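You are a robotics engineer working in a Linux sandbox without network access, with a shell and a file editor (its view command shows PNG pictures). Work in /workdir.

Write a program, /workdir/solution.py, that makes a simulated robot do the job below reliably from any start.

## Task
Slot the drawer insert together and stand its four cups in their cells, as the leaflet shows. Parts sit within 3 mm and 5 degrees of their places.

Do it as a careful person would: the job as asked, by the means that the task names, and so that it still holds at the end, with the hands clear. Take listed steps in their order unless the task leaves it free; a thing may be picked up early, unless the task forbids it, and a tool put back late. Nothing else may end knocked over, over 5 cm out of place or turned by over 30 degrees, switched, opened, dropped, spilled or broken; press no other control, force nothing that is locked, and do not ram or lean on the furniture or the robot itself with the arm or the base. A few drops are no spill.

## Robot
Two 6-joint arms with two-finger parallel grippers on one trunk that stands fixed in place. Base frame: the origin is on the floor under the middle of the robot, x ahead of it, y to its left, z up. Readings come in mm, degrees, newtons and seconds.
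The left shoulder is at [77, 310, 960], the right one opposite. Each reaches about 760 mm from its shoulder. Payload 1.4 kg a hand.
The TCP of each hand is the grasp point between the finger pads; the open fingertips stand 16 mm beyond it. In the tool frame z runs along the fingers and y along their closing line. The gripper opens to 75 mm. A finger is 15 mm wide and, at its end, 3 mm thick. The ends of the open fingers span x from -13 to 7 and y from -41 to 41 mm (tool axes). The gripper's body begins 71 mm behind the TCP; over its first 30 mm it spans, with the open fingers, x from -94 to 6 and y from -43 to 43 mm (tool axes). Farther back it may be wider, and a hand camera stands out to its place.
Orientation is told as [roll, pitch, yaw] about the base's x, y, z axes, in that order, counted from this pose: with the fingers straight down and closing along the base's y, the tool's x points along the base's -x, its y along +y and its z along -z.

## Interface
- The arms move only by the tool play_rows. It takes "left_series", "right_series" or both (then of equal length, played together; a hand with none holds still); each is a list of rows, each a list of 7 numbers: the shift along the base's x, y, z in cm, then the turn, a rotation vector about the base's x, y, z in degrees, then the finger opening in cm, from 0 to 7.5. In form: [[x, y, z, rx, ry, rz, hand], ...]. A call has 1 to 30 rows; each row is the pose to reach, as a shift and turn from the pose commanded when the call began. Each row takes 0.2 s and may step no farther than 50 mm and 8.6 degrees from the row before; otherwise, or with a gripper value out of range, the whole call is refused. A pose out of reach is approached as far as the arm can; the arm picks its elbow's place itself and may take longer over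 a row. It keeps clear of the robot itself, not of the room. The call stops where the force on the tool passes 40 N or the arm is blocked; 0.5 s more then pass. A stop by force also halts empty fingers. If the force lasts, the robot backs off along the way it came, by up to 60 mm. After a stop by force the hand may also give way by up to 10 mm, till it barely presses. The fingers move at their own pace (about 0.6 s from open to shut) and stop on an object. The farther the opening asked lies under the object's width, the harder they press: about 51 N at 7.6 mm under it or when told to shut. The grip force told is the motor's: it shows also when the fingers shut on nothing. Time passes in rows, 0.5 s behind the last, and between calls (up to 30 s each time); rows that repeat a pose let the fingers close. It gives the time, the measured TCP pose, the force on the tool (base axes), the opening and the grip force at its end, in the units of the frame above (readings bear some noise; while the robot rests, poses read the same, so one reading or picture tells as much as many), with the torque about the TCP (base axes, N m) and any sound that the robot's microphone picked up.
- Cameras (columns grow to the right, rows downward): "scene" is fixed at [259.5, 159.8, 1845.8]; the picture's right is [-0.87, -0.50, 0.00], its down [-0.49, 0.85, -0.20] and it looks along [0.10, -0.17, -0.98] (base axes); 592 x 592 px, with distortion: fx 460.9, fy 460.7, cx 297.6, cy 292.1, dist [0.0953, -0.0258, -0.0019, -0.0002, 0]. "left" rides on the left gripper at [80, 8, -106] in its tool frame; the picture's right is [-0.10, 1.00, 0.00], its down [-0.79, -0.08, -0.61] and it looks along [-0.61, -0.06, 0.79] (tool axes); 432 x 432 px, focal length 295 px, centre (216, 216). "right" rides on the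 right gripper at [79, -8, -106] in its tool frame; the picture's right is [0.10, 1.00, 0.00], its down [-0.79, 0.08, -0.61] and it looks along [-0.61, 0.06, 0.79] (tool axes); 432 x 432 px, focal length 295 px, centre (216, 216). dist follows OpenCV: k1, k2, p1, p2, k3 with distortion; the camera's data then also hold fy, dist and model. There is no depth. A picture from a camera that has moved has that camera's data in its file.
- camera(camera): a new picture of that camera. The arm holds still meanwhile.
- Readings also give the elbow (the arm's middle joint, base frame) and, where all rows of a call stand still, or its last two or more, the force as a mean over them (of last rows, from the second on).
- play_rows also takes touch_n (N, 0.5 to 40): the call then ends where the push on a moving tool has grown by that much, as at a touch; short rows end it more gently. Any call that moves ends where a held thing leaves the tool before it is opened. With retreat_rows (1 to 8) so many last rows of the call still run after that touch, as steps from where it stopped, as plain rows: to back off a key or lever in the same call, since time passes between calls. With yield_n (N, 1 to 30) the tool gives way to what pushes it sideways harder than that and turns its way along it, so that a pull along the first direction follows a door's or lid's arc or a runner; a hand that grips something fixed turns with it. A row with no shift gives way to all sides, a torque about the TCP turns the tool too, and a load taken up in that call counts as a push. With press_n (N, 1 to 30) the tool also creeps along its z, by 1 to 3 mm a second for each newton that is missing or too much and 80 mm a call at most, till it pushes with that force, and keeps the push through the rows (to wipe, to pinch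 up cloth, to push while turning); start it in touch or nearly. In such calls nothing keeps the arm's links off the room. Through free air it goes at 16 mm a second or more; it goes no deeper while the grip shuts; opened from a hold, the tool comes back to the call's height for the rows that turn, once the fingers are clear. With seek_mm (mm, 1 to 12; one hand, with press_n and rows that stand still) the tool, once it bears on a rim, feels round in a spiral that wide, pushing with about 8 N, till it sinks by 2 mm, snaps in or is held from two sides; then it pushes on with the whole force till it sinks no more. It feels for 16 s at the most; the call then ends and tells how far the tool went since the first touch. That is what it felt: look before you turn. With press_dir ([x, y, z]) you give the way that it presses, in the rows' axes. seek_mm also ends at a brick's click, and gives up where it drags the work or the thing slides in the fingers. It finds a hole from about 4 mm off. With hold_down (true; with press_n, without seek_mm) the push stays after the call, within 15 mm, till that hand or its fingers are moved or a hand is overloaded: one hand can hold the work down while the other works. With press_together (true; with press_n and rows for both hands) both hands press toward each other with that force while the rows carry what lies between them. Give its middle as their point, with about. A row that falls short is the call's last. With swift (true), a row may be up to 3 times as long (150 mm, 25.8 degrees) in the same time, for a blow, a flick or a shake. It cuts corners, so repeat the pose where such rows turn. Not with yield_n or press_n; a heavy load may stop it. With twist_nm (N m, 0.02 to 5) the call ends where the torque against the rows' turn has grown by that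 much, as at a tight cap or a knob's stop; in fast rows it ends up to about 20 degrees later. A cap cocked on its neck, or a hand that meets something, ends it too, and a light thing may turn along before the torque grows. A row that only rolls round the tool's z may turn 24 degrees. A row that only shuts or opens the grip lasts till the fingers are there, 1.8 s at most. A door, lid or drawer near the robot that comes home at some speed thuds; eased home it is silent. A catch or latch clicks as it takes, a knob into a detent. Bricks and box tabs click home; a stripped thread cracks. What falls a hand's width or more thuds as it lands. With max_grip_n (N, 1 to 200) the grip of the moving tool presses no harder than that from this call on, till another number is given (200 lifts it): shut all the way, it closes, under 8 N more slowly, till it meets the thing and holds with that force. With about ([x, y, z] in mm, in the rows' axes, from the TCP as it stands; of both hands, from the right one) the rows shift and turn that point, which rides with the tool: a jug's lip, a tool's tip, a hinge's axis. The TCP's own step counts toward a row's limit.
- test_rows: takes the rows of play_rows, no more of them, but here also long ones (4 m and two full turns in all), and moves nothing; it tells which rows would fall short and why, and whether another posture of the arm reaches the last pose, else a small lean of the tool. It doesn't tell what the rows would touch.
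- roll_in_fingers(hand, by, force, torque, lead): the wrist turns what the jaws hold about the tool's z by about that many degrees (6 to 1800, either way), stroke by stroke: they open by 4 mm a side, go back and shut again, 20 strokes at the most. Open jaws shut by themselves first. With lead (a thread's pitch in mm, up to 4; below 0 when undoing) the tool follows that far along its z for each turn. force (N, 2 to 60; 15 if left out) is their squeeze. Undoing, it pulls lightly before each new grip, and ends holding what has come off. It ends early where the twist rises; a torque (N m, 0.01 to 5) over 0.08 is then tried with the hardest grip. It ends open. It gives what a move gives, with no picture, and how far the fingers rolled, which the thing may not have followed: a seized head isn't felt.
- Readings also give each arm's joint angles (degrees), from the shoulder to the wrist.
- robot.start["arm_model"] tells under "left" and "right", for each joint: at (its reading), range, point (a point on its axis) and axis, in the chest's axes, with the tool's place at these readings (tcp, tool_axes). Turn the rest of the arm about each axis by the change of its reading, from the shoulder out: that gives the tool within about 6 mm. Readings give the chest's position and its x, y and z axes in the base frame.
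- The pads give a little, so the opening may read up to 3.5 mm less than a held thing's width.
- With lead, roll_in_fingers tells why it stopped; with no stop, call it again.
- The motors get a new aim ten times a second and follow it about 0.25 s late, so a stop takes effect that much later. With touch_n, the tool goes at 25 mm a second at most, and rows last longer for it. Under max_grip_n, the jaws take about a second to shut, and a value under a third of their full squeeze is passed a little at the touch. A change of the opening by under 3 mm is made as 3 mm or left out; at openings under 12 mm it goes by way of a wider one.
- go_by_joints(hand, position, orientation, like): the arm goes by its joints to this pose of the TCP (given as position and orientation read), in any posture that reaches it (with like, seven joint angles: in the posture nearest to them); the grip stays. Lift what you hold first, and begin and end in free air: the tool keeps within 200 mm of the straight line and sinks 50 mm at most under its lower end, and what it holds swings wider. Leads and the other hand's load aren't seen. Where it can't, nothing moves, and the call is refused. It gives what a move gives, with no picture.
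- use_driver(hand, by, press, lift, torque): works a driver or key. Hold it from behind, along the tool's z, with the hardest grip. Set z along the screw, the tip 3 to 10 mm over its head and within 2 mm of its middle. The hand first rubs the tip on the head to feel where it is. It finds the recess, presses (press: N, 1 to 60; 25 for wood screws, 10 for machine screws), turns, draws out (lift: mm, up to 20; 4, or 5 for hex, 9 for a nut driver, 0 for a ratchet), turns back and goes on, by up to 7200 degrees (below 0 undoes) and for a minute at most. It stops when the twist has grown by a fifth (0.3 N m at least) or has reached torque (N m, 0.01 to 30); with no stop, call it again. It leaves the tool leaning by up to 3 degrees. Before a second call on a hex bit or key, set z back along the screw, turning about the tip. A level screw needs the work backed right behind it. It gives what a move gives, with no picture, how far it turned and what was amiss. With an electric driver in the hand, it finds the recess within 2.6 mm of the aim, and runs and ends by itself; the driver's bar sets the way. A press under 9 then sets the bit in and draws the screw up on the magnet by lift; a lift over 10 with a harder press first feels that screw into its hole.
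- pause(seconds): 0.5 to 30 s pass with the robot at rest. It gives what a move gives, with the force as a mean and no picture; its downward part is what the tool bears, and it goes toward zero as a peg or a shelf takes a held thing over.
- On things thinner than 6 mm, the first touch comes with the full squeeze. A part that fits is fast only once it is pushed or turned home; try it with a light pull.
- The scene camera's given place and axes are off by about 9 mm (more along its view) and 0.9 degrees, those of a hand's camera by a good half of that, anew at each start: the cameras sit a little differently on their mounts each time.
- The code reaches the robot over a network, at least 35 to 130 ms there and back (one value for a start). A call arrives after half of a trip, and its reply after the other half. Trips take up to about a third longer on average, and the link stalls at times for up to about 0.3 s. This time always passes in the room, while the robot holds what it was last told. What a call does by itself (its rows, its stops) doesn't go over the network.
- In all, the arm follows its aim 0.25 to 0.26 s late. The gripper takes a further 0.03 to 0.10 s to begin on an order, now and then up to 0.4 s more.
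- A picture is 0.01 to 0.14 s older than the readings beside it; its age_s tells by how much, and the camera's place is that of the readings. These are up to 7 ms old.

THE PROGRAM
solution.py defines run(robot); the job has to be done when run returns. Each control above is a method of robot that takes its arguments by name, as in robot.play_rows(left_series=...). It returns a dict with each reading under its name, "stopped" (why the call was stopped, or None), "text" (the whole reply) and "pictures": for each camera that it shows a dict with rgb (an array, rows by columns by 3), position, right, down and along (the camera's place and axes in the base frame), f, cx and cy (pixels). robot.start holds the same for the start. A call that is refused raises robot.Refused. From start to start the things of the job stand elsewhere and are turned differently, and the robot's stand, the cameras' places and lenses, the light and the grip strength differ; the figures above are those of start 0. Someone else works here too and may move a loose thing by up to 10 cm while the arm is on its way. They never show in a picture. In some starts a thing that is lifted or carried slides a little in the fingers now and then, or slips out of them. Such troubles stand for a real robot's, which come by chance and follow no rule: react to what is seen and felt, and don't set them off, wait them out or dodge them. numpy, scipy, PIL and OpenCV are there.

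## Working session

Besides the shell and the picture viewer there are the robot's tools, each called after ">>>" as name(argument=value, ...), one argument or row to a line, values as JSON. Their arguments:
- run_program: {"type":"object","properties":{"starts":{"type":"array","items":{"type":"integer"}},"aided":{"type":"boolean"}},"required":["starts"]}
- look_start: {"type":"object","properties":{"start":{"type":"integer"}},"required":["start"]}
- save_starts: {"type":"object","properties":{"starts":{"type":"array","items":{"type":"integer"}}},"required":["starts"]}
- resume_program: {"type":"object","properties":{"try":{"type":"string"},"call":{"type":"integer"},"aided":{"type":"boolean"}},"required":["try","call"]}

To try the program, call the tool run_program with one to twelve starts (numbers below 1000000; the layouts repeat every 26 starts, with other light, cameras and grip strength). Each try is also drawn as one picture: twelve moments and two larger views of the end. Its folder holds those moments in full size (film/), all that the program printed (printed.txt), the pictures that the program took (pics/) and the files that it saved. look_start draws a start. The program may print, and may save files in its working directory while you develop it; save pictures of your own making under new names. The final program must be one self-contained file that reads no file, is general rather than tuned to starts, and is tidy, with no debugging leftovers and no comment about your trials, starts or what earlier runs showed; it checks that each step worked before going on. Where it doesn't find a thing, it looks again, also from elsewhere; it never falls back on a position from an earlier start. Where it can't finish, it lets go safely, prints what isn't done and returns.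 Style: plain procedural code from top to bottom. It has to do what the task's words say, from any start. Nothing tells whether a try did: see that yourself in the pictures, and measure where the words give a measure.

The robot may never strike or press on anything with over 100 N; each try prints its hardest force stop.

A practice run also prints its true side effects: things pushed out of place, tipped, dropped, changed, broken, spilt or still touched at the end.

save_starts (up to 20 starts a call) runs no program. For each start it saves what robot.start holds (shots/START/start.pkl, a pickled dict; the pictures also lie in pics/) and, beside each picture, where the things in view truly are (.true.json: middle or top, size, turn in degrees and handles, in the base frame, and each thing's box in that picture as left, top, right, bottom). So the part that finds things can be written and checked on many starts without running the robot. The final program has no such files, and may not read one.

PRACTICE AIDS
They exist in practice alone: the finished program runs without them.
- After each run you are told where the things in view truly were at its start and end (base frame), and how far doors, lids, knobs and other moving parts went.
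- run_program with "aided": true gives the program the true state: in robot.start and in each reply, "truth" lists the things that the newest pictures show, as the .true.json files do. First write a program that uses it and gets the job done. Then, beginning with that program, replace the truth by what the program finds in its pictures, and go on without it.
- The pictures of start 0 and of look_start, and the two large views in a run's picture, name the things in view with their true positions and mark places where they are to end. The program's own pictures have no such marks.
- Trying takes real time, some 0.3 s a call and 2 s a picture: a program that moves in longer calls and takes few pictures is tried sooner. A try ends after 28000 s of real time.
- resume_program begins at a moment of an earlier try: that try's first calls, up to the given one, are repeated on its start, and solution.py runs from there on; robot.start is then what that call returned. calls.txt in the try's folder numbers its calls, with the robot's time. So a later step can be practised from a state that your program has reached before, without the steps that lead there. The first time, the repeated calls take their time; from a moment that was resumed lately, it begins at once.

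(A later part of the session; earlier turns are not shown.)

```bash
cd /workdir; cat src/c_state.py src/d_vision.py
```

```text
# ---------------------------------------------------------------- the filter

now = {}      # the robot, its last readings, the filter's mean "x" and covariance "P", the "berth" between the arms
things = {}   # name -> parent, pose in the parent's frame, place in the filter, shape
arms = {}     # hand -> joint readings, commanded pose, opening, friction bands, place in the filter

PLAY = np.array([0.25, 0.1, 0.1, 0.15, 0.2, 0.2])   # slack between each motor and its link


def add_unknowns(mean, sigma):
    n, k = len(now["x"]), len(mean)
    now["x"] = np.r_[now["x"], mean]
    now["P"] = np.pad(now["P"], (0, k))
    now["P"][n:, n:] = np.diag(np.square(sigma))
    return np.arange(n, n + k)


def declare(name, shape=None):
    things[name] = {"slot": add_unknowns(np.zeros(6), np.zeros(6)), "shape": shape, "parent": None,
                    "pose": np.eye(4), "known": False}


def put(name, parent, T, sigma):
    """Place a thing anew, at pose T in its parent's frame and with that uncertainty."""
    things[name].update(parent=parent, pose=T, known=True)
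    slot = things[name]["slot"]
    now["x"][slot] = now["P"][slot] = now["P"][:, slot] = 0
    loosen(name, sigma)


def known(name):
    return name is None or things[name]["known"] and known(things[name]["parent"])


def with_load(name):
    """A thing, and the parts that stand in it."""
    return [name] + [part for part, thing in things.items() if thing["parent"] == name and thing["known"]]


def size_of(name):
    """Half length, half width and height."""
    return things[name]["shape"]["size"]


def loosen(name, sigma):
    slot = things[name]["slot"]
    now["P"][slot, slot] += np.square(sigma)


def allow_slide(name, shift, angle, guess=0):
    """A held part may have shifted between the pads and swung about them, by about the guessed angle."""
    thing = things[name]
    pads = (inv(where(name)) @ where(thing["parent"]))[:3, 3]
    swing = np.r_[np.radians(np.cross(pads, [0, 1, 0])), 0, 1, 0]
    now["x"][thing["slot"]] += guess * swing
    now["P"][np.ix_(thing["slot"], thing["slot"])] += np.outer(swing, swing) * angle ** 2
    loosen(name, [shift, 0.05, shift, 0.1, 0, 0.1])


def true_joints(hand, q, x):
    offset, slack, give = x[arms[hand]["slot"]].reshape(3, 6)
    return q + offset + slack + give * wrist_load(hand, q)


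def true_tool(hand, q, x):
    mount, tool = (x[things[name]["slot"]] for name in (hand + " mount", hand))
    pivot = pose(shoulder_axis(hand))
    return (pivot @ pose(mount[:3], mount[3:]) @ inv(pivot) @ chain(hand, true_joints(hand, q, x))[2]
            @ pose(tool[:3], tool[3:]))


def where(name, x=None):
    """The true pose of a thing, as far as it is known."""
    x = now["x"] if x is None else x
    if name is None:
        return np.eye(4)
    if name in HANDS:
        return true_tool(name, arms[name]["q"], x)
    thing = things[name]
    d = x[thing["slot"]]
    return where(thing["parent"], x) @ thing["pose"] @ pose(d[:3], d[3:])


def unknowns_of(name):
    if name is None:
        return []
    if name in HANDS:
        return [*things[name]["slot"], *things[name + " mount"]["slot"], *arms[name]["slot"]]
    return [*things[name]["slot"], *unknowns_of(things[name]["parent"])]


def sensitivity(name, seen_from):
    """How a thing's pose, as seen from another one, changes with each unknown."""
    x = now["x"]
    H = np.zeros((6, len(x)))
    back = inv(where(name)) @ where(seen_from)
    for i in set(unknowns_of(name)) ^ set(unknowns_of(seen_from)):
        y = x.copy()
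        y[i] += 0.01
        D = back @ inv(where(seen_from, y)) @ where(name, y)
        H[:, i] = np.r_[D[:3, 3], np.degrees([D[2, 1], D[0, 2], D[1, 0]])] / 0.01
    return H


def joints_for(hand, T):
    """The joint readings at which the tool truly is at T, and the arm's stretch there."""
    aim = T
    for _ in range(4):
        q, stretch = solve_joints(hand, aim)
        aim = chain(hand, q)[2] @ inv(true_tool(hand, q, now["x"])) @ T
    return q, stretch


def read_pose(reply, hand):
    R = Rotation.from_euler("xyz", reply[hand + "_orientation"], degrees=True).as_matrix()
    return pose(reply[hand + "_position"], R @ np.diag([-1.0, 1, -1]))


def read_joints(reply, hand):
    """Joint angles, made finer with the help of the position reading."""
    told = np.delete(reply[hand + "_joint angles"], 2)
    s = SIDE[hand]
    q = told * [-s, 1, 1, 1, s, -s] - [0, 0, 0, 0, 90 * s, 0]
    J = point_jacobian(hand, q)[:3]
    miss = reply[hand + "_position"] - chain(hand, q)[2][:3, 3]
    return q + J.T @ np.linalg.solve(J @ J.T + 9 * np.eye(3), miss)


def take_readings(reply):
    """Follow the arms; the more one has moved, the less sure its true pose is."""
    now["reply"] = {**now["reply"], **reply}
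    for hand in HANDS:
        arm = arms[hand]
        q = read_joints(now["reply"], hand)
        step = q - arm["q"]
        arm.update(q=q, gap=now["reply"][hand + "_finger_gap"])
        slack = arm["slot"][6:12]
        kept = np.exp(-np.maximum(np.abs(step) - 0.04, 0) / (2 * PLAY))
        now["x"][slack] = kept * now["x"][slack] - (1 - kept) * np.sign(step) * PLAY * [0.8, 0, 0, 0, 0.5, 0.3]
        now["P"][slack] *= kept[:, None]
        now["P"][:, slack] *= kept
        now["P"][slack, slack] += (1 - kept ** 2) * (0.8 * PLAY) ** 2
        tool = things[hand]["slot"]
        kept = np.exp(-norm(step) / 60)
        now["x"][tool] *= kept
        now["P"][tool] *= kept
        now["P"][:, tool] *= kept
        loosen(hand, np.sqrt(1 - kept ** 2) * np.array([1.2, 1.2, 1.2, 0.35, 0.35, 0.35]))


def camera_pose(picture):
    u, _, v = np.linalg.svd(np.array([picture["right"], picture["down"], picture["along"]]).T)
    return pose(picture["position"], u @ v)


def begin(robot):
    start = robot.start
    things.clear()
    arms.clear()
    now.update(robot=robot, reply=dict(start), x=np.zeros(0), P=np.zeros((0, 0)), random=np.random.default_rng(0),
               done={}, berth=80, variation=0)
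    for hand in HANDS:
        slot = add_unknowns([0] * 12 + [0, 0, 0, 1, 1, 1], [1.2, 1.2, 1.5, 2.2, 1.8, 2.2, *PLAY, 0, 0, 0, 0.8, 1, 1.5])
        arms[hand] = {"slot": slot, "q": read_joints(start, hand), "command": read_pose(start, hand),
                      "gap": start[hand + "_finger_gap"], "opening": 75.0, "band": FRICTION.copy(), "holds": None,
                      "lost": None, "adrift": False}
        for name in (hand + " mount", hand, hand + " camera"):
            declare(name)
        declare(hand + " fingers", fingers_shape())
        put(hand + " mount", None, np.eye(4), [4, 4, 4, 0.5, 0.5, 0.5])
        put(hand, None, np.eye(4), [1.2, 1.2, 1.2, 0.35, 0.35, 0.35])
        put(hand + " camera", hand, inv(read_pose(start, hand)) @ camera_pose(start["pictures"][hand]),
            [3.5, 3.5, 7, 0.45, 0.5, 0.45])
        put(hand + " fingers", hand, np.eye(4), np.zeros(6))
    declare("scene camera")
    put("scene camera", None, camera_pose(start["pictures"]["scene"]), [6, 6, 13, 0.7, 0.7, 0.7])
    declare("table", make_shape([TABLE_EDGE, 1100, -1500, 700, -30, 0], TABLE_TOP))
    put("table", None, pose([0, 0, TABLE_Z]), np.zeros(6))
    declare("frame", frame_shape(1))
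    declare("rack", rack_shape())
    declare("holder", holder_shape())
    for name in (*RACK, "bar", *CUPS):
        declare(name, part_shape(name))
    for name, y in RACK.items():
        put(name, "rack", pose([0, y, 0]), [2, 0.5, 0.1, 1, 0.05, 0.2])
    put("bar", "holder", np.eye(4), [2, 0.5, 0.1, 1, 0.05, 0.2])


# ---------------------------------------------------------------- seeing

CHANNELS = np.array([[1 / 3, 1 / 3, 1 / 3], [1.6, -1.6, 0], [0.5, 0.5, -1]]).T   # brightness and two hues
BRIGHTNESS, REDNESS, TEALNESS = (0.3, 0.5, 0.2), (1, -0.6, -0.2), (-1, 0.5, 0.5)


def project(picture, points):
    """Pixels of points that are given in the camera's axes."""
    z = np.maximum(points[..., 2], 1e-3)
    x, y = points[..., 0] / z, points[..., 1] / z
    if picture.get("dist") is not None:
        k1, k2, p1, p2, k3 = picture["dist"]
        r = np.minimum(x * x + y * y, 1.5)
        x, y = x * k + 2 * p1 * x * y + p2 * (r + 2 * x * x), y * k + p1 * (r + 2 * y * y) + 2 * p2 * x * y
    return np.stack([picture["f"] * x + picture["cx"], picture.get("fy", picture["f"]) * y + picture["cy"]], -1)


def rays(picture, pixels):
    K = np.array([[picture["f"], 0, picture["cx"]], [0, picture.get("fy", picture["f"]), picture["cy"]], [0, 0, 1]])
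    dist = picture.get("dist")
    flat = cv2.undistortPoints(pixels.reshape(-1, 1, 2), K, None if dist is None else np.asarray(dist, float))
    return np.c_[flat.reshape(-1, 2), np.ones(len(flat))]


def hand_solids(hand, T, gap):
    """Point clouds whose hulls hold the fingers, the gripper, its motor and its camera."""
    fingers = [(FINGER + [0, gap / 2, 0]) * [1, s, 1] for s in (1, -1)]
    motor = corners([-80, -8, -36, 36, -200, -110])
    camera = corners([-10, 98, -18, 18, -124, -90]) + [0, 8 * SIDE[hand], 0]
    return [carry(T, cloud) for cloud in [*fingers, GRIPPER_BODY, motor, camera]]


def robot_mask(view):
    """The pixels that the robot itself may cover."""
    picture, to_camera = view["picture"], inv(where(view["camera"]))
    mask = np.zeros(picture["rgb"].shape[:2], np.uint8)
    for hand in HANDS:
        clouds = hand_solids(hand, where(hand), arms[hand]["gap"])
        if view["camera"] == hand + " camera":
            clouds = clouds[:3]
        else:
            joints = chain(hand, true_joints(hand, arms[hand]["q"], now["x"]))[1]
            cube = corners([-40, 40] * 3)
            clouds += [np.vstack([a + cube, b + cube]) for a, b in zip(joints[1:4], joints[2:5])]
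        for cloud in clouds:
            points = carry(to_camera, cloud)
            front, behind = points[points[:, 2] > 8][:, None], points[points[:, 2] <= 8][None]
            if len(front):
                cut = front + (behind - front) * ((front[..., 2:] - 8) / (front[..., 2:] - behind[..., 2:]))
                pixels = project(picture, np.vstack([front[:, 0], cut.reshape(-1, 3)]))
                cv2.fillConvexPoly(mask, cv2.convexHull(np.clip(pixels, -2e4, 2e4).astype(np.int32)), 1)
    return cv2.dilate(mask, np.ones((9, 9), np.uint8)) > 0


def snap(camera):
    """Take a picture; the view is good for as long as the arms stand still."""
    reply = now["robot"].camera(camera=camera)
    take_readings(reply)
    if camera in HANDS:
        loosen(camera, [0.08, 0.08, 0.08, 0.03, 0.03, 0.03])
    picture = reply["pictures"][camera]
    view = {"camera": camera + " camera", "picture": picture, "rgb": picture["rgb"].astype(np.float32)}
    view["mask"] = robot_mask(view)
    return view


def solids(x):
    return {name: where(name, x) for name, thing in things.items()
            if thing["shape"] is not None and len(thing["shape"]["boxes"]) and known(name)}


def cast(origin, directions, poses):
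    """How far each ray goes, and roughly what colour (as a logarithm) it meets there."""
    reach, colour = np.full(len(directions), np.inf), np.full((len(directions), 3), np.nan)
    for name, T in poses.items():
        shape = things[name]["shape"]
        start, along = carry(inv(T), origin), directions @ T[:3, :3]
        step = 1 / np.where(np.abs(along) < 1e-9, 1e-9, along)
        low, high = shape["boxes"][:, 0::2] - start, shape["boxes"][:, 1::2] - start
        a, b = low.min(0) * step, high.max(0) * step
        near = np.flatnonzero(np.minimum(a, b).max(1) <= np.maximum(a, b).min(1))
        a, b = low * step[near, None], high * step[near, None]
        entry = np.minimum(a, b)
        t = entry.max(2)
        t[(t > np.maximum(a, b).min(2)) | (t < 0)] = np.inf
        first = np.arange(len(near)), t.argmin(1)
        hit = t[first] < reach[near]
        t, face, near = t[first][hit], entry[first][hit].argmax(1), near[hit]
        shade = 0.6 * (1 - np.abs(T[2, face])) + 0.6 * inside(shape["dark"], start + along[near] * t[:, None])
        reach[near], colour[near] = t, shape["colour"] - shade[:, None]
    return reach, colour


def visible_edges(view, name, x, poses):
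    """The pieces of a thing's edges that should show in the view, and how they should look."""
    shape, picture = things[name]["shape"], view["picture"]
    T, camera = where(name, x), where(view["camera"], x)
    to_camera = inv(camera) @ T
    middles, spans = shape["middles"].copy(), shape["spans"]
    outward = np.cross(middles - inv(to_camera)[:3, 3], spans)
    outward /= norm(outward, axis=1)[:, None]
    bulge, radii = (outward * shape["bulges"]).sum(1), norm(shape["bulges"], axis=1)
    usable = np.abs(bulge) >= 0.707 * radii
    middles += outward * (np.sign(bulge) * radii)[:, None]
    a, b = (project(picture, carry(to_camera, middles + s * spans)) for s in (-1, 1))
    size = view["mask"].shape[0]
    usable &= (carry(to_camera, middles)[:, 2] > 25) & (norm(b - a, axis=1) > 1.5)
    usable &= (np.minimum(a, b).min(1) > 3) & (np.maximum(a, b).max(1) < size - 4)
    own_fingers = not len(shape["boxes"])
    if not own_fingers:
        for end in (a, b):
            column, row = np.clip(end, 0, size - 1).astype(int).T
            usable &= ~view["mask"][row, column]
    k = np.flatnonzero(usable)
    ends = carry(T, np.vstack([middles[k] - 0.7 * spans[k], middles[k] + 0.7 * spans[k]]))
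    k = k[(cast(camera[:3, 3], ends - camera[:3, 3], poses)[0].reshape(2, -1) > 0.998).all(0)]
    if not len(k):
        return None
    points = carry(to_camera, middles[k])
    pixels, tangent = project(picture, points), (b - a)[k] / 2
    normal = tangent[:, ::-1] * [-1, 1] / norm(tangent, axis=1)[:, None]
    inward = ((project(picture, carry(to_camera, shape["middles"][k])) - pixels) * normal).sum(1)
    beside = pixels + np.array([side + (side * inward > 0) * inward for side in (-2.2, -0.4, 0.4, 2.2)])[..., None] * normal
    directions = rays(picture, beside) @ camera[:3, :3].T
    colour = cast(camera[:3, 3], directions, {} if own_fingers else poses)[1].reshape(4, -1, 3)
    alone = np.nan_to_num(np.abs(colour[0] - colour[1]) + np.abs(colour[2] - colour[3])).sum(1) < 0.05
    slope = np.stack([((project(picture, points + 0.1 * axis) - pixels) * normal).sum(1) * 10
                      for axis in to_camera[:3, :3].T], 1)
    return {"pixels": pixels, "tangent": tangent, "normal": normal, "alone": alone | (name in CUPS), "index": k,
            "contrast": np.nan_to_num(colour[2] - colour[1]) @ CHANNELS, "teal side": shape["teal"][k] * np.sign(inward),
            "weight": np.clip(norm(tangent, axis=1) / 3, 0.3, 1),
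            "slope": np.c_[slope, np.radians(np.cross(middles[k], slope))]}


def edge_strength(view, edges, offsets, spread):
    """At each offset across each piece: how much it looks like that edge, and a plainer measure of it."""
    grid = (edges["pixels"][:, None, None] + offsets[:, None, None] * edges["normal"][:, None, None]
            + np.linspace(-1, 1, 7)[:, None] * edges["tangent"][:, None, None]).astype(np.float32)
    strips = cv2.remap(view["rgb"], grid.reshape(len(grid), -1, 2), None, cv2.INTER_LINEAR,
                       borderMode=cv2.BORDER_REPLICATE).reshape(len(grid), len(offsets), 7, 3)
    tones = np.log(strips + 15) @ CHANNELS
    steps = tones[:, spread:] - tones[:, :-spread]
    step, scatter = steps.mean(2), np.sqrt(steps.var(2).sum(2))
    size, expected = norm(step, axis=2), norm(edges["contrast"], axis=1)[:, None]
    agreement = (step * edges["contrast"][:, None]).sum(2) / (size * expected + 1e-6)
    against = np.clip((expected - 0.15) / 0.3, 0, 1) * np.clip(0.6 - agreement, 0, 1)
    plain = norm((strips[:, spread:] - strips[:, :-spread]).mean(2), axis=2)
    strength = size * size / (size + 0.7 * scatter + 1e-6) * (1 - 0.85 * against)
    teal, side = edges["teal side"] != 0, edges["teal side"][:, None]
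    hue = strips.mean(2) @ TEALNESS
    plain[teal] = (side * (hue[:, spread:] - hue[:, :-spread]))[teal]
    strength[teal] = np.maximum(plain[teal], 0) / 100
    return strength, plain


def all_edges(view, slopes, x):
    """The visible edges of several things, with their slopes taken to the fit's unknowns."""
    poses, found = solids(x), []
    for i, (name, slope) in enumerate(slopes.items()):
        edges = visible_edges(view, name, x, poses)
        if edges:
            found.append({**edges, "slope": edges["slope"] @ slope, "owner": np.full(len(edges["index"]), i)})
    return {key: np.concatenate([edges[key] for edges in found]) for key in found[0]} if found else None


def rough_fits(view, edges):
    """The few best alignments within the uncertainty, by a random search from coarse to fine."""
    J, random = edges["slope"], now["random"]
    spread = np.sqrt((J * J).sum(1).mean())
    reach = int(np.clip(3.5 * spread + 5, 8, 80))
    strength = edge_strength(view, edges, np.arange(-reach - 1.0, reach + 2), 2)[0]
    peaks = np.where(strength >= maximum_filter1d(strength, 3, axis=1), strength / (strength + 0.12), 0)
    scales, ways = np.linalg.eigh(J.T @ J / len(J))
    scales = np.maximum(scales, 1e-9)
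    trials = random.normal(size=(2500, J.shape[1])) * 1.25
    trials[0] = 0
    offsets, blur = np.arange(-reach, reach + 1), max(spread / 3.5, 1)
    while True:
        near = np.minimum(peaks @ np.exp(-0.5 * ((offsets[:, None] - offsets) / blur) ** 2), 1)
        gain = np.log(0.25 + 0.75 * near / (near.mean(1, keepdims=True) + 0.08)) * edges["weight"][:, None]
        gain = np.pad(gain, ((0, 0), (1, 1)), constant_values=-0.3).astype(np.float32)
        for _ in range(2):
            columns = np.clip(np.rint(trials @ J.T).astype(int) + reach + 1, 0, 2 * reach + 2)
            scores = gain[np.arange(len(J)), columns].sum(1) - (trials ** 2).sum(1)
            kept, rest = [], np.argsort(-scores)[:500]
            while len(rest) and len(kept) < 12:
                kept.append(rest[0])
                rest = rest[((trials[rest] - trials[rest[0]]) @ ways) ** 2 @ scales > (1.2 * blur) ** 2]
            best, scores = trials[kept], scores[kept]
            jitter = random.normal(size=(70 * len(best), J.shape[1])) * random.uniform(0.3, 1, (70 * len(best), 1))
            jitter *= np.minimum(0.5 * blur / np.sqrt(scales), 0.6)
            trials = np.vstack([best, np.repeat(best, 70, 0) + jitter @ ways.T])
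        if blur <= 1:
            return best[scores > scores[0] - 0.3 * abs(scores[0]) - 3][:4]
        blur = max(1, blur * 0.6)


def fine_fit(view, slopes, basis, u, windows):
    """Robust least squares on the nearest picture edges, to a fraction of a pixel."""
    for window in windows:
        edges = all_edges(view, slopes, now["x"] + basis @ u)
        if edges is None:
            return None
        offsets = np.arange(-window - 1.5, window + 1.6, 0.5)
        strength, plain = edge_strength(view, edges, offsets, 4)
        offsets = offsets[2:-2]
        strength *= np.pad((plain[:, 1:-1] >= plain[:, 2:]) & (plain[:, 1:-1] > plain[:, :-2]), ((0, 0), (1, 1)))
        rows = np.arange(len(strength))
        k = np.clip((strength * np.exp(-0.5 * (offsets / window) ** 2)).argmax(1), 1, len(offsets) - 2)
        before, top, after = (plain[rows, k + d] for d in (-1, 0, 1))
        offset = offsets[k] + 0.25 * np.clip((before - after) / np.minimum(before - 2 * top + after, -1e-6), -1, 1)
        clear = strength[rows, k] ** 2 / (strength[rows, k] ** 2 + 0.08 ** 2)
        trust = clear * edges["weight"] * np.where(edges["alone"], 1, 0.25) / 0.6 ** 2
        J, change = edges["slope"], np.zeros(len(u))
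        for scale in (0.6 * window, 0.4 * window, 0.6, 0.6):
            weight = trust / (1 + ((offset - J @ change) / scale) ** 2) ** 2
            information = J.T @ (J * weight[:, None]) + np.eye(len(u))
            change = np.linalg.solve(information, J.T @ (weight * offset) - u)
        u = u + change
    support = clear * np.exp(-0.5 * ((offset - J @ change) / 0.8) ** 2)
    return {"u": u, "covariance": inv(information), "score": (support - 0.3).sum() - 0.5 * u @ u,
            "count": support.sum(), "share": support.mean(), "edges": edges, "support": support}


def match(view, names):
    """The best fit of some things, with what stands in them, to a view. The filter stays as it is."""
    owners = {part: name for name in names for part in with_load(name)} | {name: name for name in names}
    H = np.vstack([sensitivity(part, view["camera"]) for part in owners])
    scales, ways = np.linalg.eigh(H @ now["P"] @ H.T)
    basis = now["P"] @ H.T @ ways[:, scales > 1e-6] / np.sqrt(scales[scales > 1e-6])
    slopes = dict(zip(owners, np.split(H @ basis, len(owners))))
    edges = all_edges(view, slopes, now["x"])
    if edges is None:
        return None
    fits = [fine_fit(view, slopes, basis, u, (4, 2.5)) for u in [np.zeros(basis.shape[1]), *rough_fits(view, edges)]]
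    fits = [fit for fit in fits if fit]
    fit = fits and fine_fit(view, slopes, basis, max(fits, key=lambda f: f["score"])["u"], (2, 1.5))
    if not fit:
        return None
    owner = np.array(list(owners.values()))[fit["edges"]["owner"]]
    found = {name: fit["support"][(owner == name) & (fit["edges"]["alone"] | (fit["support"] > 0.4))] for name in names}
    trace_fit(view, found, fit)  #DEV
    return {**fit, "basis": basis,
            "seen": [name for name, support in found.items() if support.sum() >= 8 and support.mean() >= 0.47],
            "missed": [name for name, support in found.items() if len(support) >= 10 and support.mean() < 0.47]}


def accept(fit):
    basis = fit["basis"]
    now["x"] = now["x"] + basis @ fit["u"]
    now["P"] = now["P"] - basis @ (np.eye(len(fit["u"])) - fit["covariance"]) @ basis.T


def fit_further(view, names, fit):
    """Fit again, allowing that the missed things have moved. If that finds them, the filter allows it too."""
    x, P = now["x"], now["P"]
    best = fit["score"] + 4, fit, x, P
    held = [name for name in fit["missed"] if things[name]["parent"] in HANDS]
    if any(name not in CUPS and view["camera"].startswith(things[name]["parent"]) for name in held):
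        return fit   # a board shows only its edge to the hand that holds it
    for guess in (0, 13, -13, 26, -26) if held else (0,):
        now.update(x=x.copy(), P=P.copy())
        for name in fit["missed"]:
            if name in held:
                allow_slide(name, 6, 6, guess)
            else:
                loosen(name, [3, 2, 6, 2, 2, 1] if things[name]["parent"] else [20, 20, 0, 0, 0, 7])
        second = match(view, names)
        if second and second["score"] > best[0] and set(second["seen"]) & set(fit["missed"]):
            best = second["score"], second, now["x"], now["P"]
    note("  MISSED", fit["missed"], "->", best[1]["missed"])  #DEV
    now.update(x=best[2], P=best[3])
    return best[1]


def observe(view, names):
    """Fit things to a view and tell the filter. Gives those that were seen."""
    names = [name for name in names if known(name)]
    fit = match(view, names) if names else None
    if fit and fit["missed"]:
        fit = fit_further(view, names, fit)
    if fit and fit["missed"]:
        names = [name for name in names if name not in fit["missed"]]
        fit = match(view, names) if names else None
    if not fit or not fit["seen"]:
        return []
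    accept(fit)
    return fit["seen"]


def look(hand, *names):
    return observe(snap(hand), names)
```

```bash
cd /workdir; cat src/e_motion.py src/f_find.py
```

```text
# ---------------------------------------------------------------- moving

# How far each joint's command has to lead before the joint follows, going up and going down.
FRICTION = np.array([[0.4, 1.15, 0.75, 0.65, 0.65, 0.7], [0.4, 1.65, 0.9, 0.75, 0.7, 0.65]])


def arms_met():
    return "other arm" in now["reply"]["text"]


def play(commands, **options):
    """Play lists of commanded poses, one list a hand. False if the robot stopped short."""
    length = max(len(poses) for poses in commands.values())
    tracks = {hand: [arms[hand]["command"]] for hand in commands}
    for k in range(length):
        steps = {hand: (tracks[hand][-1], poses[min(k, len(poses) - 1)]) for hand, poses in commands.items()}
        n = int(max(max(norm(difference(*s)[:3]) / 48, norm(difference(*s)[3:]) / 8.3) for s in steps.values())) + 1
        for hand, (a, b) in steps.items():
            tracks[hand] += [between(a, b, (i + 1) / n) for i in range(n)]
    for first in range(1, len(next(iter(tracks.values()))), 30):
        series = {}
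        for hand, track in tracks.items():
            origin = arms[hand]["command"]
            series[hand + "_series"] = [[*map(float, (T[:3, 3] - origin[:3, 3]) / 10),
                                         *map(float, turn_vector(T[:3, :3] @ origin[:3, :3].T)),
                                         float(arms[hand]["opening"]) / 10] for T in track[first:first + 30]]
        reply = now["robot"].play_rows(**series, **options)
        for hand, track in tracks.items():
            arms[hand]["command"] = track[first:first + 30][-1]
        take_readings(reply)
        if "left the tool" in (reply["stopped"] or ""):
            take_readings(now["robot"].pause(seconds=1.5))
        if arms_met():
            now["berth"] = min(now["berth"] + 8, 120)
        cut_short = reply["stopped"] or "out of reach" in reply["text"]
        if cut_short: note("STOPPED", reply["stopped"], [l for l in reply["text"].split("\n") if "reach" in l])  #DEV
        for hand in HANDS if reply["stopped"] else tracks if cut_short else ():
            arm = arms[hand]
            lead = np.clip(solve_joints(hand, arm["command"])[0] - arm["q"], -arm["band"][1], arm["band"][0])
            arm.update(command=chain(hand, arm["q"] + lead * (not reply["stopped"]))[2], adrift=True)
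        check_holds()
        if cut_short:
            return False
    return True


def check_holds():
    for hand in HANDS:
        name = arms[hand]["holds"]
        if name and arms[hand]["gap"] < size_of(name)[1]:
            arms[hand].update(holds=None, lost=name)
            put(name, None, where(name), np.zeros(6))
            things[name]["known"] = False
            raise Mishap(f"the {name} slipped out of the {hand} hand")


def follow(paths, free=True):
    """Move along lists of joint angles, leading each joint by its friction.

    In free air, what is left over at the end corrects the friction, or after a stop the command itself.
    """
    commands, ends = {}, {}
    for hand, path in paths.items():
        arm = arms[hand]
        up, down = arm["band"]
        lead = np.clip(solve_joints(hand, arm["command"])[0] - arm["q"], -down, up)
        path = np.vstack([path, path[-1], path[-1]])
        turning_point, direction, commands[hand] = arm["q"], np.zeros(6), []
        for k, q in enumerate(path):
            step = path[min(k + 1, len(path) - 1)] - turning_point
            moves = (step * direction > 0) | (np.abs(step) > 0.07)
            direction = np.where(moves, np.sign(step), direction)
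            turning_point = turning_point + moves * step
            lead = np.where(direction > 0, up, np.where(direction < 0, -down, lead))
            aim = np.where(direction != 0, q, arm["q"]) + lead
            commands[hand].append(chain(hand, aim)[2])
        ends[hand] = (arm["q"], aim, direction)
    done = play(commands)
    for hand, (before, aim, direction) in ends.items() if done and free else ():
        arm = arms[hand]
        if arm["adrift"]:
            lead = np.where(direction > 0, arm["band"][0], -arm["band"][1])
            arm.update(command=chain(hand, np.where(direction != 0, arm["q"] + lead, aim))[2], adrift=False)
            continue
        for j in np.flatnonzero(direction):
            band, way = arm["band"], int(direction[j] < 0)
            share = 0.3 if abs(arm["q"][j] - before[j]) > 10 else 0.6
            band[way, j] += share * (direction[j] * (aim[j] - arm["q"][j]) - band[way, j])
        arm["band"] = np.clip(arm["band"], 0.3 * FRICTION, 1.7 * FRICTION + 0.2)
    return done


def within_range(q):
    return np.clip(q, JOINT_LOW - [0, 0, 4, 1, 1, 2], JOINT_HIGH + 1)


def eased(n):
    return (1 - np.cos(np.pi * np.arange(1, n + 1) / n)) / 2


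def back_off(hand):
    play({hand: [pose([0, 40 * SIDE[hand], 15]) @ arms[hand]["command"]]})


def slide(hand, *goals, pace=10, free=True):
    """Move the tool on straight lines through true poses, by about pace mm a row. An idle arm makes way for it."""
    for _ in range(3):
        path, start = [], where(hand)
        for goal in goals:
            d = difference(start, goal)
            sweep = np.abs(joints_for(hand, goal)[0] - joints_for(hand, start)[0]).max()
            n = int(max(norm(d[:3]) + 3 * norm(d[3:]), 5 * sweep) / pace) + 1
            path += [joints_for(hand, between(start, goal, share))[0] for share in eased(n)]
            start = goal
        if follow({hand: within_range(path)}, free) or not arms_met() or arms[OTHER[hand]]["holds"]:
            return
        back_off(OTHER[hand])


def settle(hand, goal, within=1.2, tries=4):
    """Close the last millimetres to a true pose."""
    for _ in range(tries):
        d = difference(where(hand), goal)
        if norm(d[:3]) < within and norm(d[3:]) < 0.35 * within:
            break
        slide(hand, goal, pace=6)


def set_opening(hand, opening, force=None):
    if opening != arms[hand]["opening"]:
        arms[hand]["opening"] = opening
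        play({hand: [arms[hand]["command"]] * (8 if force else 5)}, **({"max_grip_n": force} if force else {}))


# ---------------------------------------------------------------- keeping clear

TALLEST = 72   # nothing that the hands pass over stands higher
HAND_BALLS = np.array([[0, 0, 0, 25], [-12, 0, -38, 48], [-44, 0, -88, 66], [-44, 0, -160, 52],
                       [30, 0, -112, 30], [80, 0, -106, 34]])


def reachable(hand, T, stretch=502):
    q, reach = joints_for(hand, T)
    return reach < stretch and (q > JOINT_LOW).all() and (q < JOINT_HIGH).all()


def drawn_in(hand, T):
    """The pose, brought nearer to the shoulder if it is too far out."""
    inward = (shoulder_axis(hand) - T[:3, 3]) * [1, 1, 0]
    return pose(inward / norm(inward) * max(0, 1.1 * (joints_for(hand, T)[1] - 500))) @ T


def load_points(hand):
    """Points along the lower and upper side of what the hand holds, in the tool's axes."""
    name = arms[hand]["holds"]
    if not name:
        return np.zeros((0, 3))
    half, _, height = size_of(name)
    return carry(inv(where(hand)) @ where(name), [[x, 0, z] for x in np.linspace(-half, half, 7) for z in (0, height)])


def arm_balls(hand, T):
    """Balls that cover the arm and its load with the tool at T, each as middle and radius."""
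    joints = chain(hand, solve_joints(hand, T)[0])[1]
    links = [[*(a + share * (b - a)), 48] for a, b in zip(joints[1:3], joints[2:4]) for share in (0.25, 0.5, 0.75, 1)]
    load = carry(T, load_points(hand))
    return np.vstack([np.c_[carry(T, HAND_BALLS[:, :3]), HAND_BALLS[:, 3]], links, np.c_[load, np.full(len(load), 25)]])


def fine_balls(hand, T, gap):
    """Small balls along the fingers and the gripper's lower side, and one round the camera."""
    share = np.linspace(0, 1, 6)[:, None]
    finger = np.vstack([(1 - share) * [x, gap / 2 + 1, 15, 2] + share * [far, gap / 2 + 9, -62, 9]
                        for x, far in ((4, 6), (-6, -52))])
    body = [[x, y, -80, 18] for x in (-88, -44, 0) for y in (-40, 0, 40)]
    balls = np.vstack([finger, finger * [1, -1, 1, 1], body, [86, 8 * SIDE[hand], -117, 20]])
    return np.c_[carry(T, balls[:, :3]), balls[:, 3]]


def clearance(balls, others):
    return (norm(balls[:, None, :3] - others[:, :3], axis=2) - balls[:, 3:] - others[:, 3]).min()


def room(balls, ignore):
    """The least distance between some balls and the known things."""
    gaps = []
    for name, T in solids(now["x"]).items():
        if name not in ignore:
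            boxes, points = things[name]["shape"]["boxes"], carry(inv(T), balls[:, :3])
            outside = np.maximum(np.maximum(boxes[:, 0::2].min(0) - points, points - boxes[:, 1::2].max(0)), 0)
            gaps.append((norm(outside, axis=1) - balls[:, 3]).min())
    return min(gaps)


def rest_pose(hand):
    return tool_pose((280, 450 * SIDE[hand], TABLE_Z + 250), 0, 5)


def best_way(hand, start, T):
    """A path of joint angles to a true pose, over the things and past the other arm, and its margin."""
    end, others, load = joints_for(hand, T)[0], arm_balls(OTHER[hand], where(OTHER[hand])), load_points(hand)
    rows = int(max(norm(chain(hand, start)[2][:3, 3] - T[:3, 3]) / 28, np.abs(end - start).max() / 5)) + 3
    other_holds = bool(arms[OTHER[hand]]["holds"])
    ways = []
    for up, back in ((0, 0), (40, 0), (100, 0), (40, 90), (150, 90)):
        path, margins = [], []
        for share in [0, *eased(rows + (up + back) // 15)]:
            arch = np.sin(np.pi * share) ** 0.6 if 0 < share < 1 else 0
            bent = pose([-back * arch, 0, up * arch]) @ chain(hand, start + share * (end - start))[2]
            path.append(within_range(solve_joints(hand, bent)[0]))
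            tool = true_tool(hand, path[-1], now["x"])
            balls = fine_balls(hand, tool, arms[hand]["gap"])
            lowest = np.r_[balls[:, 2] - balls[:, 3], carry(tool, load)[:, 2]].min()
            apart = clearance(arm_balls(hand, tool), others) + 28 * other_holds
            margins.append([lowest - TABLE_Z - TALLEST - 15, apart - now["berth"]])
        excused = np.minimum(np.minimum(margins[0], np.multiply(margins[-1], [1, other_holds])) - 2, 0)
        ways.append(((margins - excused).min(), path[1:]))
        if ways[-1][0] >= 0:
            break
    return max(ways, key=lambda way: way[0])


def travel(hand, T):
    """Go through free air to a true pose; if the other arm is in the way, go round or park it."""
    mover = hand if arms[OTHER[hand]]["holds"] else OTHER[hand]
    for stopped_before in (False, True):
        margin, path = best_way(hand, arms[hand]["q"], T)
        if margin < 0 or stopped_before:
            note("   parks", mover, margin)  #DEV
            follow({mover: best_way(mover, arms[mover]["q"], rest_pose(mover))[1]})
            margin, path = best_way(hand, arms[hand]["q"], T)
        if margin > -20 and follow({hand: path}):
            return
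        if arms_met():
            back_off(hand)
    raise Mishap(f"the {hand} arm's way is blocked")


def view_pose(hand, target, yaw, slant, distance):
    """The tool's pose from which its camera sees the target, at that slant from the vertical, clear of the fingers."""
    sight = tool_pose((0, 0, 0), yaw, slant)[:3, 2]
    return tool_pose(target - distance * sight, yaw, slant - 24) @ pose([-80, -8 * SIDE[hand], 106])


def go_to_view(hand, points, yaw, slant, distance, busy=()):
    """Go to the pose nearest to the wished view that sees the points past the other arm's busy poses."""
    points = np.atleast_2d(points)
    others = np.vstack([arm_balls(OTHER[hand], T) for T in busy or [rest_pose(OTHER[hand])]])
    changes = [(a, b, c) for a in range(-75, 76, 15) for b in range(-30, 31, 10) for c in range(0, 241, 40)]
    for a, b, c in sorted(changes, key=lambda v: norm(np.divide(v, [30, 15, 70]) - now["variation"])):
        T = view_pose(hand, points.mean(0), yaw + a, slant + b, distance + c)
        if not 20 < slant + b < 72 or T[2, 3] < TABLE_Z + 125 or T[0, 3] < 200:
            continue
        if not reachable(hand, T, 495) or solve_joints(hand, T)[1] < 235:
            continue
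        lens = carry(T, [80, 0, -106])
        sights = np.array([[*(lens + share * (p - lens)), 0] for p in points for share in np.arange(0.2, 0.7, 0.1)])
        if clearance(arm_balls(hand, T), others) > now["berth"] and clearance(sights, others) > 0:
            note("   view", hand, yaw + a, slant + b, distance + c)  #DEV
            return travel(hand, T)
    raise Mishap("there is no place to look from")


# ---------------------------------------------------------------- spotting things in a picture

def tones_at(view, points):
    """Logarithms of the picture's colours at a grid of points; hidden ones get the usual tone."""
    points = carry(inv(where(view["camera"])), points)
    pixels = project(view["picture"], points).astype(np.float32)
    hidden = cv2.remap(view["mask"].astype(np.uint8), pixels, None, cv2.INTER_NEAREST, borderValue=1) > 0
    tones = np.log(cv2.remap(view["rgb"], pixels, None, cv2.INTER_LINEAR) + 15)
    hidden |= points[..., 2] < 20
    if not hidden.all():
        tones[hidden] = np.median(tones[~hidden], 0)
    return tones


def stencil(inner, outer, yaw, radius, cell):
    """A filter that takes the mean over some rectangles, less the mean over the rest of some larger ones."""
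    grid = np.arange(-radius, radius + 0.01, cell / 2)
    points = np.stack(np.meshgrid(grid, grid, [0.0], indexing="ij"), -1).reshape(-1, 3) @ turn([0, 0, yaw])
    core, rest = (inside(np.array([[*r, -1, 1] for r in group], float), points) for group in (inner, outer))
    rest &= ~core
    weights = (core / core.sum() - rest / rest.sum()).reshape(len(grid), -1)
    return 4 * cv2.GaussianBlur(weights, (3, 3), 0)[::2, ::2].astype(np.float32)


def scan(view, heights, region, channel, patterns, yaws, number, apart):
    """The best places for patterns that all show at these heights over the table: score, x, y and yaw."""
    reach = max(np.hypot(max(map(abs, r[:2])), max(map(abs, r[2:]))) for _, outer in patterns for r in outer)
    cell = 1 if reach < 100 else 2
    radius = int(reach / cell + 1) * cell
    xs, ys = (np.arange(low - radius, high + radius, cell) for low, high in (region[:2], region[2:]))
    planes = [np.stack(np.meshgrid(xs, ys, [TABLE_Z + z], indexing="ij"), -1)[:, :, 0] for z in heights]
    plan = np.mean([tones_at(view, plane) @ channel for plane in planes], 0).astype(np.float32)
    scores = np.array([np.min([cv2.matchTemplate(plan, stencil(*pattern, yaw, radius, cell), cv2.TM_CCORR)
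                               for pattern in patterns], 0) for yaw in yaws])
    best, found = scores.max(0), []
    for _ in range(number):
        i, j = np.unravel_index(best.argmax(), best.shape)
        found.append((best[i, j], region[0] + cell * i, region[2] + cell * j, yaws[scores[:, i, j].argmax()]))
        cv2.circle(best, (int(j), int(i)), int(apart / cell), -9, -1)
    return found


def square(x, y):
    return [(-x, x, -y, y)]


def set_on_table(name, x, y, yaw, spread, turn_spread):
    put(name, None, pose([x, y, TABLE_Z], [0, 0, yaw]), [spread, spread, 0.1, 0.03, 0.03, turn_spread])


def try_places(view, name, places, spread, turn_spread, count):
    """Fit a thing at each of some places. Keep the best fit, or else count the thing as lost."""
    best = None
    for place in places:
        set_on_table(name, *place[-3:], spread, turn_spread)
        fit = match(view, [name])
        if fit and fit["count"] >= count and fit["share"] >= 0.55 and (best is None or fit["score"] > best[1]["score"]):
            best = place, fit
    if best:
        set_on_table(name, *best[0][-3:], spread, turn_spread)
        accept(best[1])
    things[name]["known"] = best is not None


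def spot_frame(view):
    pattern = square(FRAME_X, FRAME_Y), square(FRAME_X + 16, FRAME_Y + 16)
    found = scan(view, (0, FRAME_H), (340, 680, -280, 280), REDNESS, [pattern], np.arange(-30, 31, 3), 2, 30)
    try_places(view, "frame", found, 15, 3.5, 50)


def spot_rack(view):
    y = where("frame")[1, 3]
    tops = [(-size_of(name)[0], size_of(name)[0], RACK[name] - 3, RACK[name] + 3) for name in with_load("rack")[1:]]
    pattern = tops, square(150, 85)
    found = scan(view, [50], (400, 660, y + 140, y + 400), BRIGHTNESS, [pattern], np.arange(-10, 11, 2), 3, 22)
    try_places(view, "rack", found, 9, 3, 35)


def spot_holder(view):
    y = where("frame")[1, 3]
    blocks = [(x - 12, x + 12, -14, 14) for x in (-90, 90)], [(x - 22, x + 22, -20, 20) for x in (-90, 90)]
    found = scan(view, [12], (400, 660, y - 300, y - 100), BRIGHTNESS, [blocks], np.arange(-12, 13, 3), 3, 15)
    try_places(view, "holder", found, 8, 3, 25)


def spot_cups(view):
    """Look for the cups whose places are not known, by the four bright sides of their rims."""
    y = where("frame")[1, 3]
    bands = [((22.8, 26.4), (17, 29)), ((-26.4, -22.8), (-29, -17))]
    sides = [([(*rim, -18, 18)], [(*band, -18, 18)]) for rim, band in bands]
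    sides += [([(-18, 18, *rim)], [(-18, 18, *band)]) for rim, band in bands]
    for score, u, v, yaw in scan(view, [CUP_H], (330, 860, y - 520, y + 60), BRIGHTNESS, sides, np.arange(0, 90, 6), 8, 45):
        mouth = carry(pose([u, v, TABLE_Z], [0, 0, yaw]), corners([-12, 12, -12, 12, CUP_H - 8, CUP_H]))
        colour = "teal" if np.median(tones_at(view, mouth[None]) @ TEALNESS) > 0.2 else "white"
        missing = [name for name in CUPS if name.startswith(colour) and not known(name)]
        taken = [name for name in CUPS if known(name) and norm(where(name)[:2, 3] - [u, v]) < 45]
        if score > 0.11 and missing and not taken:
            note("   rim", colour, "%.2f %.0f %.0f" % (score, u, v))  #DEV
            try_places(view, missing[0], [(u, v, yaw)], 6, 5, 14)


def search(names, spot, hand, sights):
    """Look from one place after the other, at last with the scene camera, till the things are known.

    A sight is x, y, yaw, slant and distance.
    """
    for sight in [*sights, None]:
        if all(known(name) for name in names):
            return
        if arms[OTHER[hand]]["holds"]:
            travel(OTHER[hand], rest_pose(OTHER[hand]))
        if sight:
            go_to_view(hand, [*sight[:2], TABLE_Z + 45], *sight[2:])
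        else:
            park()
        view = snap(hand if sight else "scene")
        observe(view, ["frame"])
        spot(view)
    if not all(known(name) for name in names):
        raise Mishap("cannot find the " + " and the ".join(name for name in names if not known(name)))


def park():
    for hand in sorted(HANDS, key=lambda hand: where(hand)[0, 3]):
        travel(hand, rest_pose(hand))


def find_frame(hand):
    s = SIDE[hand]
    sights = [(490, 110 * s, -15 * s, 36, 480), (490, 0, -40 * s, 40, 480), (490, -60 * s, -30 * s, 45, 560)]
    search(["frame"], spot_frame, hand, sights)


def find_rack():
    y = where("frame")[1, 3] + 240
    search(["rack"], spot_rack, "left", [(510, y, -10, 35, 340), (510, y, -30, 30, 460), (510, y + 50, 15, 35, 460)])


def find_holder():
    y = where("frame")[1, 3] - 165
    search(["holder"], spot_holder, "right", [(510, y, 5, 35, 340), (510, y, 40, 35, 300), (510, y - 30, 0, 30, 460)])


def find_cups():
    y = where("frame")[1, 3] - 280
    sights = [(450, y, 0, 24, 420), (670, y, 0, 40, 400), (690, y + 90, 25, 35, 330), (690, y - 90, -10, 35, 330),
              (430, y + 100, 25, 25, 330), (430, y - 100, -15, 25, 330), (560, y, 45, 35, 360)]
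    search(CUPS, spot_cups, "right", sights)


def find_front():
    """Tell by the grooves for the short dividers whether the frame's FRONT is the near or the far side."""
    votes = 0
    for hand, yaw in (("left", -40), ("right", 40), ("left", -70), ("right", 70)):
        go_to_view(hand, carry(where("frame"), [-20, 0, 40]), yaw, 42, 380)
        view = snap(hand)
        if observe(view, ["frame"]):
            for facing in (1, -1):
                things["frame"]["shape"] = frame_shape(facing)
                fit = match(view, ["frame"])
                votes += facing * fit["score"] if fit else 0
        note("   votes", votes)  #DEV
        now["facing"] = 1 if votes >= 0 else -1
        things["frame"]["shape"] = frame_shape(now["facing"])
        if abs(votes) > 8:
            return
    things["frame"]["known"] = False
    raise Mishap("cannot tell the frame's front")
```

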